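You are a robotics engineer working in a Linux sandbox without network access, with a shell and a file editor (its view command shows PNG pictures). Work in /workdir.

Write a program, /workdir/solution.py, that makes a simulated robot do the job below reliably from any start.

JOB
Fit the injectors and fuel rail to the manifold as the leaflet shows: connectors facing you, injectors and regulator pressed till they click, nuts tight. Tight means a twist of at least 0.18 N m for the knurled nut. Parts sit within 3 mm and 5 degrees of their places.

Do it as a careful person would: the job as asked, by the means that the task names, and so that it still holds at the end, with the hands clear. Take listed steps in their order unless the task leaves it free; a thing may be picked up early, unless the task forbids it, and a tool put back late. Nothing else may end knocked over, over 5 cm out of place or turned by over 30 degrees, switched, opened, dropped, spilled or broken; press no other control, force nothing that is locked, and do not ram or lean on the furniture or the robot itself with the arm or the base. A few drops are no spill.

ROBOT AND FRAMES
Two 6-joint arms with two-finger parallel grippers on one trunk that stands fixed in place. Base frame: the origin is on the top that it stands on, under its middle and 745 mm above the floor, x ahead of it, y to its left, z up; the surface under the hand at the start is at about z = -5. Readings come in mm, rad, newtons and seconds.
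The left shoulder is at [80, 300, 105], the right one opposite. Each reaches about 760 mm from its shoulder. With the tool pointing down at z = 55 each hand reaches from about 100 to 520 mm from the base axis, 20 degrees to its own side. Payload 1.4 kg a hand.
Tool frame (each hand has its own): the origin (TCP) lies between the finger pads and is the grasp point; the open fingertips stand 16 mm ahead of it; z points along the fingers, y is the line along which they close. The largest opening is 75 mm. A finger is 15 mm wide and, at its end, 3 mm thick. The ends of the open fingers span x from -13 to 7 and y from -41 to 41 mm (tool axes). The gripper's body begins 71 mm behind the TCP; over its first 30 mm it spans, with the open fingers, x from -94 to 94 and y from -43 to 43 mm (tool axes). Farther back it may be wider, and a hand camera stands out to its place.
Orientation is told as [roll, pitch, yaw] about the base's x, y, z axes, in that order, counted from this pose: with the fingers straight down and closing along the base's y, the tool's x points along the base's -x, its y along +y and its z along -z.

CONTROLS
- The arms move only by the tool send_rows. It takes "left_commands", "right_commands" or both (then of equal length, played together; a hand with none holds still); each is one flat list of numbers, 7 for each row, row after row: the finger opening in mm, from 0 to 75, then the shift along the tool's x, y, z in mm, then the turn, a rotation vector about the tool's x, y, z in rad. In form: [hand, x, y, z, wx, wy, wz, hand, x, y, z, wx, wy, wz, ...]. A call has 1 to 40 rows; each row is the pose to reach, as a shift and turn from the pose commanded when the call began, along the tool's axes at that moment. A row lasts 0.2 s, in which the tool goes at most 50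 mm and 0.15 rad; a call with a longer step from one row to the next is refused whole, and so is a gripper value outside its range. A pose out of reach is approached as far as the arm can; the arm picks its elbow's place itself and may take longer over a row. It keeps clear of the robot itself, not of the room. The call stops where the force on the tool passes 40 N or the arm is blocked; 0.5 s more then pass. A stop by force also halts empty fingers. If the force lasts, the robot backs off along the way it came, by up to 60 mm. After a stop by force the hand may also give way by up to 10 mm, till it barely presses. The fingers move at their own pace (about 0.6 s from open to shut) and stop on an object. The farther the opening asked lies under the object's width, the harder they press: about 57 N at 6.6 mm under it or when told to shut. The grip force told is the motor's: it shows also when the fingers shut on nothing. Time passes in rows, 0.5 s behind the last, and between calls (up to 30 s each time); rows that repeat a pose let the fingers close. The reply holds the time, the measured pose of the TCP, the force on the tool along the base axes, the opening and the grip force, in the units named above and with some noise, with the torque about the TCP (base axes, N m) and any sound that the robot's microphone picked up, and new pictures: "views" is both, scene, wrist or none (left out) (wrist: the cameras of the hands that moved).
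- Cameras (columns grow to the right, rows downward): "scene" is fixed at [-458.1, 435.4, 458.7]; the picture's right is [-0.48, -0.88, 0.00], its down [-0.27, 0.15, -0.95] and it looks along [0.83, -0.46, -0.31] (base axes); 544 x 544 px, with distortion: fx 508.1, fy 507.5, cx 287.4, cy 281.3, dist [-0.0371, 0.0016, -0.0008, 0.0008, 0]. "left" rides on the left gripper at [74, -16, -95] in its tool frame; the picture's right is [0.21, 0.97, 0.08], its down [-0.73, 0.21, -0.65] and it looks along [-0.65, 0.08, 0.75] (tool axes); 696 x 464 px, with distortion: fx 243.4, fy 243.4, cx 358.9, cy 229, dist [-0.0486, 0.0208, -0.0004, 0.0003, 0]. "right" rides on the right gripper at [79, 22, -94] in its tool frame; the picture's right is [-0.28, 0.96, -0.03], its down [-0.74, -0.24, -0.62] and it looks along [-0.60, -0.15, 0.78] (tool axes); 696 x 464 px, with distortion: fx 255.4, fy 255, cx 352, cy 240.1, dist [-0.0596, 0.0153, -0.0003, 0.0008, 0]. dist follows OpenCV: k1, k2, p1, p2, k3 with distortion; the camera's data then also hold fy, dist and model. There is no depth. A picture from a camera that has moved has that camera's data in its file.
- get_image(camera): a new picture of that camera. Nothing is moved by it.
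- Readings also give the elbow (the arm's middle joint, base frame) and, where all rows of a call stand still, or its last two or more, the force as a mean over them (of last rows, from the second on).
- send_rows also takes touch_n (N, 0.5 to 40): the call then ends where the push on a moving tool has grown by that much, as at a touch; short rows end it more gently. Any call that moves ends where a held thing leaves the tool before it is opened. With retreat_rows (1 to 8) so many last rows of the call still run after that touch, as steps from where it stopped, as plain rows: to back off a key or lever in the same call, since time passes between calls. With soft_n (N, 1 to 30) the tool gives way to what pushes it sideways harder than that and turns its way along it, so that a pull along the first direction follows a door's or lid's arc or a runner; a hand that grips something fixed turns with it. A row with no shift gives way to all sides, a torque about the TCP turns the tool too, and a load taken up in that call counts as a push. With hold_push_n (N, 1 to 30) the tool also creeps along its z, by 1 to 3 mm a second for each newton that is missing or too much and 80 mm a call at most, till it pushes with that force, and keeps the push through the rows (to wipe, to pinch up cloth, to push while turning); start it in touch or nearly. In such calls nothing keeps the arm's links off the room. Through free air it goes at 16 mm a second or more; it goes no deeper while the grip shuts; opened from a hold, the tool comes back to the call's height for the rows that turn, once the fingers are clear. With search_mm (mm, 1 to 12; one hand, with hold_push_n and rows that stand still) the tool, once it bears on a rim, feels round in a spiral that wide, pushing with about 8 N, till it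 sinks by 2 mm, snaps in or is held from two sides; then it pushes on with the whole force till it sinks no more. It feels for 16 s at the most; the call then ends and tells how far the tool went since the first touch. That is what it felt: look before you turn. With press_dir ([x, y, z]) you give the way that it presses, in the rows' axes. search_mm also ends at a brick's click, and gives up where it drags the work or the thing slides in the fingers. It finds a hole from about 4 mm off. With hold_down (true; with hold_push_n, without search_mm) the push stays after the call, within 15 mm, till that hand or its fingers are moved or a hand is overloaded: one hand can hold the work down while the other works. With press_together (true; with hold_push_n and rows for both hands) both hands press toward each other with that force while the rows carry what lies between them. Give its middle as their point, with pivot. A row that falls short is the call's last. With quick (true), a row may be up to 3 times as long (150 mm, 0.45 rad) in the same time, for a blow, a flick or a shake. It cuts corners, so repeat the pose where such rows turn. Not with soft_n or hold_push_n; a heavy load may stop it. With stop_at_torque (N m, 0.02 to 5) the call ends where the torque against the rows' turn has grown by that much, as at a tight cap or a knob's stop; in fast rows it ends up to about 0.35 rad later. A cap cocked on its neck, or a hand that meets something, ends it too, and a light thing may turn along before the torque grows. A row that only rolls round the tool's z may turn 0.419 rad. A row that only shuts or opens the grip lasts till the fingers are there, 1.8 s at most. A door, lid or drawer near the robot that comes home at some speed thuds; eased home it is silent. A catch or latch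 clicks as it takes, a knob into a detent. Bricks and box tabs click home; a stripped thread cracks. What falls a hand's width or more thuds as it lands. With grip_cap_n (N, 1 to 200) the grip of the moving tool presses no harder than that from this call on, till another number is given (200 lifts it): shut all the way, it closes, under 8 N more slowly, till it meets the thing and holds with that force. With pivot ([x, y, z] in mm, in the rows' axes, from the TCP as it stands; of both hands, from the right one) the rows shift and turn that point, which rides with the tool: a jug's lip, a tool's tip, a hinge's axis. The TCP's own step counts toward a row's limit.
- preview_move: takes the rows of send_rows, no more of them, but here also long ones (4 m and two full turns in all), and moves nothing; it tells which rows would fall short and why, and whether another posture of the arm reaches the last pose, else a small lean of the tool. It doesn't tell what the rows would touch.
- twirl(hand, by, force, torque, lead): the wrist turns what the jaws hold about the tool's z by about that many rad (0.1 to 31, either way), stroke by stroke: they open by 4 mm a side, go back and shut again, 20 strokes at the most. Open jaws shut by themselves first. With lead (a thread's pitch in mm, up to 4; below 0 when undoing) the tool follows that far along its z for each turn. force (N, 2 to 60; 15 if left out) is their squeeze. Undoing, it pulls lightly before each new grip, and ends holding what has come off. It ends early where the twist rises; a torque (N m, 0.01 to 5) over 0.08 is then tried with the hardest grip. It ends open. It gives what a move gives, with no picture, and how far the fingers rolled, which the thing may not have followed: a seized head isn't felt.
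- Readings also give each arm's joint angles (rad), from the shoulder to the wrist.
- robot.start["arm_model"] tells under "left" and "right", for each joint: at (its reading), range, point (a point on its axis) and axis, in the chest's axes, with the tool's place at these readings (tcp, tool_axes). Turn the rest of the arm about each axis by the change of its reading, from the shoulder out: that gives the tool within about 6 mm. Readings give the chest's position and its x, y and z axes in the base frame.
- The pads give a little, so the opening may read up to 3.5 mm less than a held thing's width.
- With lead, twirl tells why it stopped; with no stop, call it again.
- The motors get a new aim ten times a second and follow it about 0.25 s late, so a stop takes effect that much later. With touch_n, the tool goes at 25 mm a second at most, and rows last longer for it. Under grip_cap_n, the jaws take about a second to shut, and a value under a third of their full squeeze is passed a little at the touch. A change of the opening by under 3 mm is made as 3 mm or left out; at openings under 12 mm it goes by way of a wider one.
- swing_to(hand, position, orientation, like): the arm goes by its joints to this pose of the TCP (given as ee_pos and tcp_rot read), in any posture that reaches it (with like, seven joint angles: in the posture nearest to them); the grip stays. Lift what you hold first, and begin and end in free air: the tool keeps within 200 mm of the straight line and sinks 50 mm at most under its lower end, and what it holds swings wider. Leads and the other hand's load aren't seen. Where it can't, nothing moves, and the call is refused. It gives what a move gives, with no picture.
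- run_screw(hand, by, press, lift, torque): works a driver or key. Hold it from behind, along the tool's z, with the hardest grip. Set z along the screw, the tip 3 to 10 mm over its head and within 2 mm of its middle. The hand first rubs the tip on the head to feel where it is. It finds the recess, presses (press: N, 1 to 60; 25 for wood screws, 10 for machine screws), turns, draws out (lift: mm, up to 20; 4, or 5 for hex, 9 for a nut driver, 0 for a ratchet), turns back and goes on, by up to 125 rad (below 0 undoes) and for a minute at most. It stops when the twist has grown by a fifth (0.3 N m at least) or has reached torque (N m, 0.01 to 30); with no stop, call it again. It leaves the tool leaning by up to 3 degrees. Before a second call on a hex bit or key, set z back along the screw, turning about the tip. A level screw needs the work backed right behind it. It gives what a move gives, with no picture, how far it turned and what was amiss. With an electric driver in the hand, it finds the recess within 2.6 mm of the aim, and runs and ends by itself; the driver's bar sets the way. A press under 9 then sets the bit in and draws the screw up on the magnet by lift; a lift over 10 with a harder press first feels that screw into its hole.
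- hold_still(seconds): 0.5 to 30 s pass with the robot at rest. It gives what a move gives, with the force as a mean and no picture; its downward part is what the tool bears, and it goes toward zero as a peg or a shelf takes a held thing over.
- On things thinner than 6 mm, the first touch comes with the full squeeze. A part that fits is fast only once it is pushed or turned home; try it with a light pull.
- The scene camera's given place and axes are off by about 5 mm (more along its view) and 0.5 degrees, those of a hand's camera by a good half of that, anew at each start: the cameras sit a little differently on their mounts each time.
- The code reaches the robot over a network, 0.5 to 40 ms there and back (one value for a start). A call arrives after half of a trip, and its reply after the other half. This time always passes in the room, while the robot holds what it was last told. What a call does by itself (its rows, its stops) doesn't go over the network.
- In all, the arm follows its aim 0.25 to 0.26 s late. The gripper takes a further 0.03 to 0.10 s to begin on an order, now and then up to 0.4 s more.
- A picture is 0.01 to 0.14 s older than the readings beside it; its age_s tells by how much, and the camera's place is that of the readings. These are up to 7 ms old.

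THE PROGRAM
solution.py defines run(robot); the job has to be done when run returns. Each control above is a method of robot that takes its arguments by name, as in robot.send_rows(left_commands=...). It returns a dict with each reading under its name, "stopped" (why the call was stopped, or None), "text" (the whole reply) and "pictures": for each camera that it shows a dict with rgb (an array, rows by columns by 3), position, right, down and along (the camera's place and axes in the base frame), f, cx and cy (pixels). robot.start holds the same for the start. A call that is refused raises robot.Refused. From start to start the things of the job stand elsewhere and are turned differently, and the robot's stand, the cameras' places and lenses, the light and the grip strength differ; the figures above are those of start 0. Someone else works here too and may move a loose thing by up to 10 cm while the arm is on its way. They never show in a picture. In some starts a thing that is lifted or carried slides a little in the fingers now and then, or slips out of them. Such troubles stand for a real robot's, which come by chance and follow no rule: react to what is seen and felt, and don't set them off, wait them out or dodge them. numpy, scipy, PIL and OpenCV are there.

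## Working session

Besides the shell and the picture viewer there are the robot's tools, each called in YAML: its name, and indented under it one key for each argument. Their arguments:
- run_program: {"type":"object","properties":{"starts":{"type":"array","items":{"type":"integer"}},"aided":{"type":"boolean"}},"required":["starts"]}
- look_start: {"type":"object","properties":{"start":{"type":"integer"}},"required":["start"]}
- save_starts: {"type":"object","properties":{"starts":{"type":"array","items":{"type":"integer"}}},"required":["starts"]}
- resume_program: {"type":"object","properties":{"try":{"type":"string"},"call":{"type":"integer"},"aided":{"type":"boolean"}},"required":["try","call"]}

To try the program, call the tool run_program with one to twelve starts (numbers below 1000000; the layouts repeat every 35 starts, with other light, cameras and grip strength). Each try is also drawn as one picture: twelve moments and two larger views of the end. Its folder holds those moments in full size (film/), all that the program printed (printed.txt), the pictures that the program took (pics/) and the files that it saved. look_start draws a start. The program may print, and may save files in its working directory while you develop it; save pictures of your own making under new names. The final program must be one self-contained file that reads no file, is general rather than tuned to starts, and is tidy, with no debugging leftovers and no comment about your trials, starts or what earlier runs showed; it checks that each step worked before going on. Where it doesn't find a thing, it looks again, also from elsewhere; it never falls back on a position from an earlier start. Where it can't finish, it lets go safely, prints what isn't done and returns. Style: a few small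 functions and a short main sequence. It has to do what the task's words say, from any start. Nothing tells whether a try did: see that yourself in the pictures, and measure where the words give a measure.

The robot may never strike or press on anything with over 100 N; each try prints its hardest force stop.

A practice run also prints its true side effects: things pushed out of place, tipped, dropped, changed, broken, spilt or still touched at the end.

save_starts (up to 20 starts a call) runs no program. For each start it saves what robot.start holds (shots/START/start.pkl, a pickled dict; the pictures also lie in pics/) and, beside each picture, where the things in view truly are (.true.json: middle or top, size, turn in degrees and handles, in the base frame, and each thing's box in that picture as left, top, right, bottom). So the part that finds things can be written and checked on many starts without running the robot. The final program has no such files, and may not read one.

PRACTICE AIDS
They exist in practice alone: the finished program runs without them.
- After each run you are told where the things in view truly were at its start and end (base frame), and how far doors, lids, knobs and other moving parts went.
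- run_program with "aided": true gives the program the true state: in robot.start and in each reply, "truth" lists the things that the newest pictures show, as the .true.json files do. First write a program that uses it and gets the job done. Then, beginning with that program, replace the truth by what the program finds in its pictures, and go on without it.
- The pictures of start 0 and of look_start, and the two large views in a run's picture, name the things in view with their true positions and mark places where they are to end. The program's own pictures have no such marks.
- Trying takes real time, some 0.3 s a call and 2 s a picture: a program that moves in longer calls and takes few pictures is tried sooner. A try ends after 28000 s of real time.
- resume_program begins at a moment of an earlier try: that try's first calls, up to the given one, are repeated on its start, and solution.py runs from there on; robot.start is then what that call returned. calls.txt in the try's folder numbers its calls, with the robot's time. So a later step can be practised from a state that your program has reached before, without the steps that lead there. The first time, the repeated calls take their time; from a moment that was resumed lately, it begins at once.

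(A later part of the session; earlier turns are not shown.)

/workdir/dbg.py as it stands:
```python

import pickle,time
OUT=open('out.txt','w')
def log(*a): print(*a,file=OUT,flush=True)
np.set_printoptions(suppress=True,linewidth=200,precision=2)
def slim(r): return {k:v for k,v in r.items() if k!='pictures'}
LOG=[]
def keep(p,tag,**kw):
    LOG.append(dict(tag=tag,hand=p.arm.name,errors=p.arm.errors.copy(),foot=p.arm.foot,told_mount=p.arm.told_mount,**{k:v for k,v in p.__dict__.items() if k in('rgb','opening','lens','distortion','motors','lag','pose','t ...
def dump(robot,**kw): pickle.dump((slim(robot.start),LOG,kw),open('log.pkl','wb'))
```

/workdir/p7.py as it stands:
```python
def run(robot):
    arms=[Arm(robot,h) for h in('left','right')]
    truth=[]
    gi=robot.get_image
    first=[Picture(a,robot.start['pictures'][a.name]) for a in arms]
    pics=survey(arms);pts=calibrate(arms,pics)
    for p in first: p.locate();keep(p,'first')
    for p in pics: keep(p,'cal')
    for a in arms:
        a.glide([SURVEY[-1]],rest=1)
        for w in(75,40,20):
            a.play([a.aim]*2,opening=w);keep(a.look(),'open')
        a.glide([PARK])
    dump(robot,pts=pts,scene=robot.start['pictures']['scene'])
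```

```bash
cd /workdir && wc -l src/*.py dbg.py p7.py dev.py && cat src/a_geom.py src/b_kin.py src/c_arm.py
```

```text
   71 src/a_geom.py
   63 src/b_kin.py
  188 src/c_arm.py
  105 src/d_cal.py
  103 src/e_shape.py
   41 src/f_models.py
   83 src/g_fit.py
  193 src/h_find.py
   10 dbg.py
   14 p7.py
   29 dev.py
  900 total
"""Fits seals, spacers, injectors, fuel rail, nuts and regulator to the manifold.

Lengths are in mm, angles in rad, and poses are 4 x 4 matrices in the base frame.
"""
import functools
import itertools

import cv2
import numpy as np
from scipy.optimize import least_squares
from scipy.spatial import ConvexHull
from scipy.spatial.transform import Rotation

# ---------------------------------------------------------------- geometry

X, Y, Z = np.eye(3)
DOWN = np.diag([-1.0, 1.0, -1.0])


def norm(v):
    return np.linalg.norm(v, axis=-1)


def unit(v):
    return np.asarray(v, float) / np.maximum(norm(v), 1e-9)[..., None]


def spin(vector):
    """Rotation matrices from rotation vectors."""
    vector = np.asarray(vector, float)
    return Rotation.from_rotvec(vector.reshape(-1, 3)).as_matrix().reshape(vector.shape + (3,))


def about(axis, angle):
    return spin(np.asarray(angle, float)[..., None] * axis)


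def rotvec(matrix):
    return Rotation.from_matrix(matrix.reshape(-1, 3, 3)).as_rotvec().reshape(matrix.shape[:-1])


def pose(place=(0, 0, 0), axes=np.eye(3)):
    place = np.asarray(place, float)
    result = np.zeros(np.broadcast_shapes(place.shape[:-1], axes.shape[:-2]) + (4, 4))
    result[..., :3, :3], result[..., :3, 3], result[..., 3, 3] = axes, place, 1
    return result


def inverse(t):
    axes = np.swapaxes(t[..., :3, :3], -1, -2)
    return pose(-(axes @ t[..., :3, 3:])[..., 0], axes)


def apply(t, points):
    """Points (n x 3) carried by one pose or by each of many."""
    return np.asarray(points, float) @ np.swapaxes(t[..., :3, :3], -1, -2) + t[..., None, :3, 3]


def nudge(t, twist):
    """A pose shifted by twist[:3] and turned about its own origin by twist[3:], both in base axes."""
    twist = np.asarray(twist, float)
    return pose(t[..., :3, 3] + twist[..., :3], spin(twist[..., 3:]) @ t[..., :3, :3])


def shifted(t, shift):
    return pose(t[..., :3, 3] + shift, t[..., :3, :3])


def twist_between(a, b):
    return np.concatenate([b[..., :3, 3] - a[..., :3, 3],
                           rotvec(b[..., :3, :3] @ np.swapaxes(a[..., :3, :3], -1, -2))], -1)


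# ---------------------------------------------------------------- kinematics

JOINTS = [0, 1, 3, 4, 5, 6]
SHOULDER, UPPER_ARM, FOREARM, FOREARM_BEND, WRIST = 20.0, 264.0, 252.24, -0.2402, 74.0
WRIST_TO_TCP = np.array([44.0, 0.0, 166.27])


class Chain:
    """One arm: a turret, three parallel joints, a side tilt and a roll."""

    def __init__(self, start, name):
        model = start["arm_model"][name]
        self.side, self.limits = np.sign(model["axis"][0][2]), np.array(model["range"])[JOINTS]
        self.base = np.round(np.add(model["point"][0][:2] + [0], start["chest position"]))

    def links(self, q):
        """The tool's pose, and a point on each joint's axis with that axis."""
        q1, q2, q3, q4, q5, q6 = np.moveaxis(np.asarray(q, float), -1, 0)
        turret = about(Z, self.side * q1)
        pitched = turret @ about(Y, q2 + q3 + q4 - np.pi)
        axes = pitched @ about(X, self.side * (np.pi / 2 - q5)) @ about(Z, -self.side * q6) @ DOWN
        shoulder = self.base + SHOULDER * turret[..., 0]
        elbow = shoulder + UPPER_ARM * (turret @ about(Y, q2))[..., 2]
        wrist = elbow + FOREARM * (turret @ about(Y, q2 + q3 + FOREARM_BEND))[..., 2]
        centre = wrist - WRIST * pitched[..., 2]
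        points = np.stack([self.base + 0 * elbow, shoulder, elbow, wrist, centre, centre], -2)
        turns = np.stack([self.side * turret[..., 2], *[turret[..., 1]] * 3,
                          -self.side * pitched[..., 0], self.side * axes[..., 2]], -2)
        return pose(centre + axes @ WRIST_TO_TCP, axes), points, turns

    def forward(self, q):
        return self.links(q)[0]

    def backward(self, t):
        """Joint angles for tool poses; NaN where they are too far."""
        centre = t[..., :3, 3] - t[..., :3, :3] @ WRIST_TO_TCP - self.base
        heading = np.arctan2(centre[..., 1], centre[..., 0])
        m = about(Z, -heading) @ t[..., :3, :3] @ DOWN
        pitch, tilt = np.arctan2(m[..., 0, 2], m[..., 2, 2]), -np.arcsin(np.clip(m[..., 1, 2], -1, 1))
        out = norm(centre[..., :2]) - SHOULDER + WRIST * np.sin(pitch)
        up = centre[..., 2] + WRIST * np.cos(pitch)
        cosine = (out ** 2 + up ** 2 - UPPER_ARM ** 2 - FOREARM ** 2) / (2 * UPPER_ARM * FOREARM)
        elbow = np.arccos(np.where(abs(cosine) < 1, cosine, np.nan))
        q2 = np.arctan2(out, up) - np.arctan2(FOREARM * np.sin(elbow), UPPER_ARM + FOREARM * np.cos(elbow))
        q3 = elbow - FOREARM_BEND
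        return np.stack([self.side * heading, q2, q3, pitch + np.pi - q2 - q3, np.pi / 2 - self.side * tilt,
                         -self.side * np.arctan2(m[..., 1, 0], m[..., 1, 1])], -1)

    def jacobian(self, q, point):
        """How a point that rides on the tool moves (rows 0 to 2) and turns (3 to 5) with each joint."""
        _, points, turns = self.links(q)
        return np.swapaxes(np.concatenate([np.cross(turns, point[..., None, :] - points), turns], -1), -1, -2)

    def weight(self, q):
        """Roughly the torques (N m) that the arm's own weight puts on the joints."""
        tool, points, turns = self.links(q)
        centres = np.stack([points[..., 1:3, :].mean(-2), points[..., 2:4, :].mean(-2), points[..., 4, :],
                            points[..., 4, :] + 60 * tool[..., :3, 2]], -2)
        borne = np.array([12, 10, 5, 8]) * (np.arange(6)[:, None] <= [1, 2, 3, 5])
        moments = borne @ centres - borne.sum(1)[:, None] * points
        return (np.cross(moments, -Z) * turns).sum(-1) / 1000


# ---------------------------------------------------------------- arms and cameras

STIFFNESS = np.array([80.0, 80, 80, 10, 10, 10])
FRICTION_LAG = np.array([6.0, 11, 11, 8, 8, 6]) / 1000
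SLACK = np.array([0, 0, 0, 1.2, 1.5, 0]) / 1000
# Joint offsets, play, flex, and twists of the camera's mount and the arm's foot: usual values and how much they vary.
USUAL_ERRORS = np.r_[[0] * 6, np.array([-3, -0.8, -0.5, -0.6, -0.5, -1.3, 0, 1, 0.5, 4, 10, 0]) / 1000, [0] * 12]
ERROR_SPREAD = np.r_[[0.04] * 6, [0.001] * 6, np.array([0, 0.5, 1, 2, 4, 0]) / 1000, [3] * 3, [0.005] * 3,
                     [3] * 3, 0.003, 0.003, 0]


class Unfinished(Exception):
    """A step that could not be done."""


def read_tool(reply, name):
    return pose(reply[name + "_ee_pos"], Rotation.from_euler("xyz", reply[name + "_tcp_rot"]).as_matrix() @ DOWN)


def read_camera(shot):
    u, _, v = np.linalg.svd(np.array([shot["right"], shot["down"], shot["along"]], float).T)
    return pose(shot["position"], u @ v)


class Picture:
    """A hand camera's picture, with the state of the arm that took it."""

    def __init__(self, arm, shot):
        self.arm, self.rgb, self.opening = arm, shot["rgb"], arm.width
        self.lens = np.array([[shot["f"], 0, shot["cx"]], [0, shot.get("fy", shot["f"]), shot["cy"]], [0, 0, 1]])
        self.distortion = np.array(shot.get("dist", np.zeros(5)), float)
        self.motors = arm.backward(read_camera(shot) @ inverse(arm.told_mount))
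        self.lag = arm.aim - self.motors
        self.locate()

    def locate(self):
        self.joints = self.arm.true_joints(self.motors, self.lag)
        self.tool = self.arm.tool_at(self.joints)
        self.pose = self.tool @ self.arm.mount

    @property
    def eye(self):
        return self.pose[:3, 3]

    def project(self, points):
        local = (points - self.eye) @ self.pose[:3, :3]
        x, y = np.moveaxis(np.clip(local[..., :2] / np.maximum(local[..., 2:], 1), -2.2, 2.2), -1, 0)
        k1, k2, p1, p2, k3 = self.distortion
        r = x * x + y * y
        gain = 1 + r * (k1 + r * (k2 + r * k3))
        bent = [x * gain + 2 * p1 * x * y + p2 * (r + 2 * x * x), y * gain + p1 * (r + 2 * y * y) + 2 * p2 * x * y]
        return np.stack(bent, -1) * self.lens.diagonal()[:2] + self.lens[:2, 2]

    def sights(self, pixels):
        """Directions of pixels in the camera's axes."""
        flat = cv2.undistortPointsIter(np.asarray(pixels, float).reshape(-1, 1, 2), self.lens, self.distortion,
                                       None, None, (cv2.TERM_CRITERIA_COUNT, 12, 0))[:, 0]
        return np.c_[flat, np.ones(len(flat))]

    def rays(self, pixels):
        return unit(self.sights(pixels) @ self.pose[:3, :3].T)

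    def lab(self):
        return cv2.GaussianBlur(cv2.cvtColor(self.rgb.astype(np.float32) / 255, cv2.COLOR_RGB2Lab), (0, 0), 0.5)

    def sample(self, pixels):
        flat = pixels.reshape(len(pixels), -1, 2).astype(np.float32)
        return cv2.remap(self.lab, flat, None, cv2.INTER_CUBIC, borderMode=cv2.BORDER_REPLICATE).reshape(*pixels.shape[:-1], 3)

    def unhidden(self):
        """1 where the picture shows something other than its own hand."""
        mask = np.zeros(self.rgb.shape[:2], np.uint8)
        mask[5:-5, 5:-5] = 1
        for corners in fingers(round(self.opening)).solids + PALM.solids[:1]:
            cv2.fillConvexPoly(mask, cv2.convexHull(self.project(apply(self.tool, corners)).astype(np.int32)), 0)
        return cv2.erode(mask, np.ones((5, 5))).astype(np.float32)

    def read(self, layer, points):
        """A layer's values where the points show, and zero where they lie outside the picture."""
        pixels = np.where(((points - self.eye) @ self.pose[:3, 2] > 15)[..., None], self.project(points), -9)
        flat = pixels.reshape(len(pixels), -1, 2).astype(np.float32)
        return cv2.remap(layer, flat, None, cv2.INTER_LINEAR).reshape(points.shape[:-1] + layer.shape[2:])

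    def shows(self, points):
        """Which points lie in the picture and not behind the hand's own fingers."""
        pixels = self.project(points)
        height, width = self.rgb.shape[:2]
        inside = (pixels > 4).all(-1) & (pixels < [width - 5, height - 5]).all(-1) & ((points - self.eye) @ self.pose[:3, 2] > 15)
        local = apply(inverse(self.tool), np.vstack([self.eye, points[inside]]))
        inside[inside] = ~fingers(round(self.opening)).hides(local[0], local[1:], slack=-1.5)
        return inside


class Arm(Chain):
    """An arm that is driven in true joint angles, which differ from its motors' by self.errors."""

    def __init__(self, robot, name):
        super().__init__(robot.start, name)
        self.robot, self.name = robot, name
        self.reply, self.opening, self.part, self.grip = robot.start, 75.0, None, None
        self.told_mount = inverse(read_tool(robot.start, name)) @ read_camera(robot.start["pictures"][name])
        self.aim, self.aim_known = self.motors, False
        self.assume(USUAL_ERRORS)

    def assume(self, errors):
        self.errors, self.mount = errors, nudge(self.told_mount, errors[18:24])
        self.foot = nudge(pose(self.base), errors[24:]) @ pose(-self.base)

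    @property
    def motors(self):
        return self.backward(read_tool(self.reply, self.name))

    @property
    def joints(self):
        return self.true_joints(self.motors, self.aim - self.motors)

    @property
    def tool(self):
        return self.tool_at(self.joints)

    @property
    def width(self):
        return self.reply[self.name + "_gripper_width"]

    def true_joints(self, motors, lag):
        offset, play, flex = self.errors[:18].reshape(3, 6)
        weight = self.weight(motors)
        return motors + offset + play * np.tanh(lag / 0.002) + flex * weight + SLACK * np.tanh(weight / 0.05)

    def motors_for(self, q):
        near = q - self.errors[:6]
        return near + q - self.true_joints(near, 0)

    def tool_at(self, q):
        return self.foot @ self.forward(q)

    def joints_for(self, tool):
        return self.backward(inverse(self.foot) @ tool)

    def margin(self, q):
        """Distance to the nearest joint limit; negative where q is out of reach."""
        q = q - self.errors[:6]
        return np.nan_to_num(np.minimum(q - self.limits[:, 0], self.limits[:, 1] - q).min(-1), nan=-1)

    def look(self):
        return Picture(self, self.robot.get_image(camera=self.name)["pictures"][self.name])

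    def play(self, aims, opening=None, **options):
        """Sends motor angles, one set a row. Tells whether all rows ran."""
        self.opening = self.opening if opening is None else float(np.clip(opening, 0, 75))
        aims = np.clip(aims, self.limits[:, 0] + 0.004, self.limits[:, 1] - 0.004)
        for first in range(0, len(aims), 40):
            chunk = aims[first:first + 40]
            steps = inverse(self.forward(self.aim)) @ self.forward(chunk)
            rows = np.c_[np.full(len(chunk), self.opening), steps[:, :3, 3], rotvec(steps[:, :3, :3])]
            self.reply = self.robot.send_rows(**{self.name + "_commands": rows.ravel().tolist()}, **options)
            self.aim = chunk[-1]
            if self.reply["stopped"] or "short" in self.reply["text"]:
                self.aim, self.aim_known = self.motors, False
                return False
        return True

    def glide(self, aims, speed=35.0, rest=0, **options):
        """Moves through motor angles at so many mm a row, easing in and out."""
        corners = np.vstack([self.aim, aims])
        dense = np.vstack([np.linspace(a, b, 12, endpoint=False) for a, b in itertools.pairwise(corners)] + [corners[-1]])
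        tools = self.forward(dense)
        steps = twist_between(tools[:-1], tools[1:])
        way = np.r_[0, np.cumsum(np.maximum(norm(steps[:, :3]), 320 * norm(steps[:, 3:])) + 1e-6)]
        count = int(way[-1] / speed + 1.9)
        pace = np.minimum(1, np.minimum(np.arange(count) + 0.6, count - np.arange(count) - 0.5) / 1.3)
        marks = np.cumsum(pace) / pace.sum() * way[-1]
        rows = np.stack([np.interp(np.r_[marks, [way[-1]] * rest], way, column) for column in dense.T], 1)
        return self.play(rows, **options)

    def recall_aim(self):
        """In free air, tells the robot an aim outright, so that later rows start from a known one."""
        t = self.forward(self.aim)
        turn = Rotation.from_matrix(t[:3, :3] @ DOWN).as_euler("xyz")
        try:
            self.reply = self.robot.swing_to(hand=self.name, position=t[:3, 3].tolist(), orientation=turn.tolist())
            self.aim_known = True
        except self.robot.Refused:
            self.aim_known = False
```

```bash
cd /workdir && cat src/d_cal.py src/e_shape.py src/f_models.py
```

```text
# ---------------------------------------------------------------- self-calibration

# Motor angles from which a hand camera sees its half of the bench; both arms use them, mirrored.
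SURVEY = np.array([
    [0.47, 0.35, 1.47, 1.37, 0.80, 1.17], [0.51, 0.39, 1.25, 1.04, 0.85, 1.77], [-0.25, 0.26, 1.25, 1.44, 0.95, 1.83],
    [-0.39, 0.37, 1.46, 1.34, 0.78, 1.40], [0.35, -0.50, 2.17, 0.92, 0.99, 1.89], [-0.70, -0.80, 2.31, 1.16, 0.90, 1.89],
    [-0.65, -0.28, 1.99, 1.17, 0.81, 1.45], [-0.55, -0.18, 1.70, 1.40, 1.37, 0.28], [-0.16, -0.65, 2.20, 1.40, 2.40, -0.56],
    [0.14, -0.16, 1.99, 1.35, 2.25, -1.85], [0.18, 0.20, 1.61, 1.43, 2.28, -1.39], [-0.03, 0.33, 1.34, 1.27, 1.98, -1.81],
    [0.66, -0.42, 2.12, 1.36, 2.36, -1.53], [0.92, 0.16, 1.73, 1.43, 2.40, -1.53], [0.60, 0.10, 1.40, 1.45, 1.57, 0.00],
    [0.10, 0.10, 1.40, 1.45, 1.57, 0.00]])
PARK = np.array([-0.3, -0.6, 1.9, 1.3, 1.57, 0.0])


def survey(arms):
    """Lifts both hands clear, and has each take pictures of its half of the bench."""
    for arm in arms:
        arm.glide([arm.aim - [0, 0.25, 0, 0, 0, 0]], opening=0)
        arm.recall_aim()
        arm.glide([PARK])
    pictures = []
    for arm in arms:
        for aim in SURVEY:
            arm.glide([aim], speed=40, rest=1)
            pictures.append(arm.look())
        arm.glide([PARK])
    return pictures


def features(picture):
    grey = cv2.createCLAHE(2, (6, 4)).apply(cv2.cvtColor(picture.rgb, cv2.COLOR_RGB2GRAY))
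    points, looks = cv2.SIFT_create(2000, contrastThreshold=0.015).detectAndCompute(grey, None)
    return picture.sights(np.array([p.pt for p in points]) - 0.25), np.sqrt(looks / looks.sum(1, keepdims=True))


def matches(pictures):
    """Pairs of picture numbers, and the directions in which both see one point."""
    found, pairs = [features(p) for p in pictures], []
    for i, j in itertools.combinations(range(len(pictures)), 2):
        if pictures[i].pose[:3, 2] @ pictures[j].pose[:3, 2] < 0.3:
            continue
        alike = found[i][1] @ found[j][1].T
        mate, best = alike.argmax(1), alike.max(1)
        good = alike.argmax(0)[mate] == np.arange(len(mate))
        alike[np.arange(len(mate)), mate] = 0
        good &= (1 - best < 0.6 * (1 - alike.max(1))) & (norm(found[i][0] - found[j][0][mate]) > 0.02)
        a, b = found[i][0][good], found[j][0][mate[good]]
        if len(a) >= 15:
            mask = cv2.findEssentialMat(a[:, :2], b[:, :2], np.eye(3), cv2.USAC_ACCURATE, 0.999, 0.004)[1]
            kept = np.flatnonzero(mask) if mask is not None and mask.sum() >= 12 else []
            pairs += [np.r_[i, j, a[k], b[k]] for k in kept[::len(kept) // 60 + 1]]
    pairs = np.array(pairs)
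    return pairs[:, 0].astype(int), pairs[:, 1].astype(int), pairs[:, 2:5], pairs[:, 5:]


def calibrate(arms, pictures):
    """Sets the arms' errors so that rays to matched points meet, with the bench at z = 0. Returns those points."""
    i, j, a, b = matches(pictures)
    motors, lags = np.array([p.motors for p in pictures]), np.array([p.lag for p in pictures])

    def rays(x):
        poses = np.zeros((len(pictures), 4, 4))
        for arm, part in zip(arms, x.reshape(2, -1)):
            arm.assume(USUAL_ERRORS + ERROR_SPREAD * part)
            own = [p.arm is arm for p in pictures]
            poses[own] = arm.tool_at(arm.true_joints(motors[own], lags[own])) @ arm.mount
        return (poses[i, :3, 3], poses[j, :3, 3] - poses[i, :3, 3],
                np.einsum("nab,nb->na", poses[i, :3, :3], a), np.einsum("nab,nb->na", poses[j, :3, :3], b))

    def misses(x):
        _, baseline, u, v = rays(x)
        across = np.cross(baseline, u)
        return 250 * (across * v).sum(1) / np.hypot(norm(across), norm(np.cross(baseline, v)))

    def residuals(x, scale):
        miss = misses(x) / scale
        return np.r_[np.sign(miss) * scale * np.sqrt(np.log1p(miss ** 2)) / 2, x]

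    x = np.zeros(2 * len(USUAL_ERRORS))
    for scale in (10, 2, 0.6):
        x = least_squares(residuals, x, args=(scale,), method="lm", ftol=1e-5).x
    if np.median(abs(misses(x))) > 1:
        raise Unfinished("the cameras could not be calibrated")
    eye, baseline, u, v = rays(x)
    normal = np.cross(u, v)
    points = eye + u * ((np.cross(baseline, v) * normal).sum(1) / norm(normal) ** 2)[:, None]
    points = points[(abs(misses(x)) < 1) & (norm(np.cross(unit(u), unit(v))) > 0.2)]
    level = inverse(bench_plane(points))
    for arm in arms:
        arm.foot = level @ arm.foot
    for picture in pictures:
        picture.locate()
    return apply(level, points)


def bench_plane(points):
    """A pose on the plane in which most of the low points lie."""
    points = points[(abs(points - [300, 0, 0]) < [300, 550, 30]).all(1)]
    terms = np.c_[points[:, :2], np.ones(len(points))]
    plane = np.array([0, 0, np.percentile(points[:, 2], 30)])
    for scale in np.geomspace(5, 1.5, 20):
        trust = 1 / (1 + ((points[:, 2] - terms @ plane) / scale) ** 2)
        plane = np.linalg.lstsq(terms * trust[:, None], points[:, 2] * trust, rcond=None)[0]
    return pose([0, 0, plane[2]], spin([plane[1], -plane[0], 0]))


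# ---------------------------------------------------------------- shapes

class Shape:
    """Convex solids, with the creases and round sides that show as edges in a picture."""

    def __init__(self, solids=(), creases=(), sides=()):
        self.solids = list(solids)                      # the corners of each
        self.creases = np.reshape(creases, (-1, 6))     # point, direction
        self.sides = np.reshape(sides, (-1, 9))         # point on the axis, axis, radius, slope, left or right

    def __add__(self, other):
        return Shape(self.solids + other.solids, np.vstack([self.creases, other.creases]),
                     np.vstack([self.sides, other.sides]))

    def moved(self, t=np.eye(4), scale=1.0):
        def carried(rows):
            return np.c_[apply(t, rows[:, :3] * scale), rows[:, 3:6] @ t[:3, :3].T]
        return Shape([apply(t, corners * scale) for corners in self.solids], carried(self.creases),
                     np.c_[carried(self.sides), self.sides[:, 6:] * [scale, 1, 1]])

    def faces(self):
        return [np.unique(ConvexHull(corners).equations.round(5), axis=0) for corners in self.solids]

    def distance(self, points):
        """How far points lie outside the shape (negative inside)."""
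        return np.min([(points @ face[:, :3].T + face[:, 3]).max(-1) for face in self.faces], axis=0)

    def hides(self, eye, points, slack=0.5):
        """Which points are hidden from the eye by more than a graze."""
        hidden = np.zeros(len(points), bool)
        for face in self.faces:
            start, rate = face[:, :3] @ eye + face[:, 3] + slack, (points - eye) @ face[:, :3].T
            crossing = -start / np.where(abs(rate) < 1e-9, 1e-9, rate)
            hidden |= np.where(rate < 0, crossing, 0).max(1) < np.where(rate >= 0, crossing, 1).min(1, initial=1)
        return hidden

    def edges(self, eye):
        """Points and directions of all edges, hidden or not, as seen from the eye."""
        centre, axis, (radius, slope, hand) = self.sides[:, :3], self.sides[:, 3:6], self.sides[:, 6:].T
        along = ((eye - centre) * axis).sum(1)
        across = eye - centre - along[:, None] * axis
        cosine = np.clip((radius + slope * along) / np.maximum(norm(across), 1e-6), -1, 1)[:, None]
        out = cosine * unit(across) + hand[:, None] * np.sqrt(1 - cosine ** 2) * np.cross(axis, unit(across))
        points = np.where(abs(cosine) < 1, centre + radius[:, None] * out, centre)
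        return np.vstack([self.creases[:, :3], points]), np.vstack([self.creases[:, 3:], axis + slope[:, None] * out])

    def skin(self, spacing):
        """Points on the surface, about so far apart."""
        points = []
        for corners in self.solids:
            for a, b, c in corners[ConvexHull(corners).simplices]:
                n = int(2 * norm(np.array([a - b, b - c, c - a])).max() / spacing) + 2
                u, v = np.triu_indices(n + 1)
                points.append(a + np.outer(u / n, b - a) + np.outer(1 - v / n, c - a))
        points = np.vstack(self.solids + points)
        points = points[self.distance(points) > -0.5]
        return points[np.unique(np.round(points / spacing), axis=0, return_index=True)[1]]


def circle(count):
    angle = (np.arange(count) + 0.5) * 2 * np.pi / count
    return np.c_[np.cos(angle), np.sin(angle), np.zeros(count)]


def ring(radius, z, at=(0, 0)):
    """A circular crease."""
    out = circle(4 * int(3 + radius / 2))
    return Shape(creases=np.c_[out * radius + [*at, z], np.cross(Z, out)])


def line(a, b, spacing=4.0):
    """A straight crease."""
    count = max(2, round(norm(np.subtract(b, a)) / spacing))
    return Shape(creases=np.c_[np.linspace(a, b, 2 * count + 1)[1::2], np.tile(unit(np.subtract(b, a)), (count, 1))])


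def rod(radius, z0, z1, at=(0, 0), top=None, rims=(True, True)):
    """An upright cylinder, or a cone if the top has another radius."""
    top = radius if top is None else top
    count = max(2, int(min(abs(z1 - z0) / 2, 8 + abs(z1 - z0) / 8)))
    sides = [[*at, z0 + (z1 - z0) * f, *Z, radius + (top - radius) * f, (top - radius) / (z1 - z0), hand]
             for f in (np.arange(count) + 0.5) / count for hand in (-1, 1)]
    shape = Shape([np.vstack([circle(20) * radius + [*at, z0], circle(20) * top + [*at, z1]])], sides=sides)
    return sum((ring(r, z, at) for r, z, shows in zip((radius, top), (z0, z1), rims) if shows), shape)


def box(low, high, spacing=4.0):
    corners = np.array(list(itertools.product(*zip(low, high))), float)
    return sum((line(a, b, spacing) for a, b in itertools.combinations(corners, 2) if (a != b).sum() == 1), Shape([corners]))


def hull(*corners):
    return Shape([np.array(corners, float)])


def beam(x0, x1, y0, y1, z0, z1, radius):
    """A bar along y with rounded corners."""
    rods = [rod(radius, -y1, -y0, (x, z), rims=(0, 0)).moved(pose(axes=about(X, np.pi / 2)))
            for x in (x0 + radius, x1 - radius) for z in (z0 + radius, z1 - radius)]
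    return Shape([np.vstack([r.solids[0] for r in rods])], sides=np.vstack([r.sides for r in rods]))


# The gripper in its tool frame: the finger on the +y side when shut, and the body.
FINGER = (hull([7, 0, 16], [-5, 0, 16], [7, 3, 16], [-5, 3, 16], [7, 0, -66], [7, 27, -66], [-60, 0, -46],
               [-60, 13, -46], [-60, 0, -66], [-60, 19, -66])
          + hull([-60, 0, -46], [-60, 13, -46], [-96, 0, -61], [-96, 14, -61], [-96, 0, -73], [-96, 14, -73],
                 [7, 0, -73], [7, 27, -73], [7, 0, -66], [7, 27, -66]))
PALM = (box([-94, -43, -92], [0, 43, -66]) + rod(30, -170, -92, (-44, 0)) + box([-96, -16, -118], [-70, 16, -92]))


@functools.lru_cache(maxsize=None)
def fingers(opening):
    finger = FINGER.moved(pose([0, opening / 2, 0]))
    return finger + finger.moved(np.diag([1.0, -1, 1, 1]))


# The parts at their usual size. Each stands on its origin as it will in the end, with x away from the robot.
PORTS, STUDS = [(0, 114), (0, 38), (0, -38), (0, -114)], [(26, 76), (26, -76)]
BLOCK_HEIGHT, STUD_TOP, SOCKET = 41.5, 96.8, (0, -152)
ALONG_X = pose(axes=about(Y, np.pi / 2))
MANIFOLD = sum(
    [rod(15.4, 0, 4, at) + ring(10.4, 4, at) + rod(16, 42, 80, (16, at[1]), rims=(0, 0)).moved(ALONG_X) for at in PORTS]
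    + [rod(9.9, 0, 4, at) + rod(3.8, 4, 75.3, at, rims=(0, 0)) + rod(3.9, 75.3, STUD_TOP, at) for at in STUDS]
    + [rod(6.2, -33, -29, (x, y), rims=(0, 1)) for x in (-39.3, 106.5) for y in (-159, 159)]
    + [box([-51, -170, -BLOCK_HEIGHT], [116, 170, -33], 8), beam(74, 110, -143, 143, -33, 2, 11)],
    box([-24, -150, -33], [42, 150, 0]))
SEAL = rod(10, 0, 9.6) + ring(5.2, 9.6)
SPACER = rod(9.4, 0, 65.5) + ring(5.2, 65.5)
NUT = rod(12.8, 3.6, 14.6) + ring(4.5, 14.6) + Shape(rod(8, 0, 3.6).solids)
INJECTOR = (rod(4.8, 0, 18.5) + rod(9.5, 18.5, 37) + rod(10, 37, 63.4) + rod(10, 63.4, 68.8, top=6, rims=(0, 0))
            + rod(6, 68.8, 84, rims=(0, 0)) + ring(6, 78.5) + ring(6, 80.8) + rod(6, 84, 87.7, top=4.4, rims=(0, 1))
            + box([-23.4, -6, 43.5], [-8, 6, 58], 2.5))
REGULATOR = (rod(5, 0, 11.7, rims=(1, 0)) + rod(5, 11.7, 15.6, top=18) + rod(18, 15.6, 25, rims=(0, 1)) + rod(20, 25, 29)
             + rod(15.7, 29, 45) + rod(15.7, 45, 48, top=7, rims=(0, 0)) + rod(2.5, 48, 58.4))
RAIL = sum(
    [rod(10.5, 0, 13.8, at) for at in PORTS]
    + [box([9, y - 14.2, 6], [40, y + 14.2, 10.5], 3) + ring(4.6, 10.5, (x, y)) for x, y in STUDS]
    + [rod(12, 32.3, 46.5, SOCKET) + ring(6.4, 46.5, SOCKET), line([-6, 139, 31.3], [6, 139, 31.3]),
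       rod(3.5, 140, 162).moved(pose([0, 0, 23.4], about(X, -np.pi / 2)))],
    beam(-8.8, 8.8, -168.5, 140, 14.5, 32.3, 1.8))
STAND_SIZES = {"injector stand": (170, 40, 28), "regulator stand": (60, 60, 20)}
```

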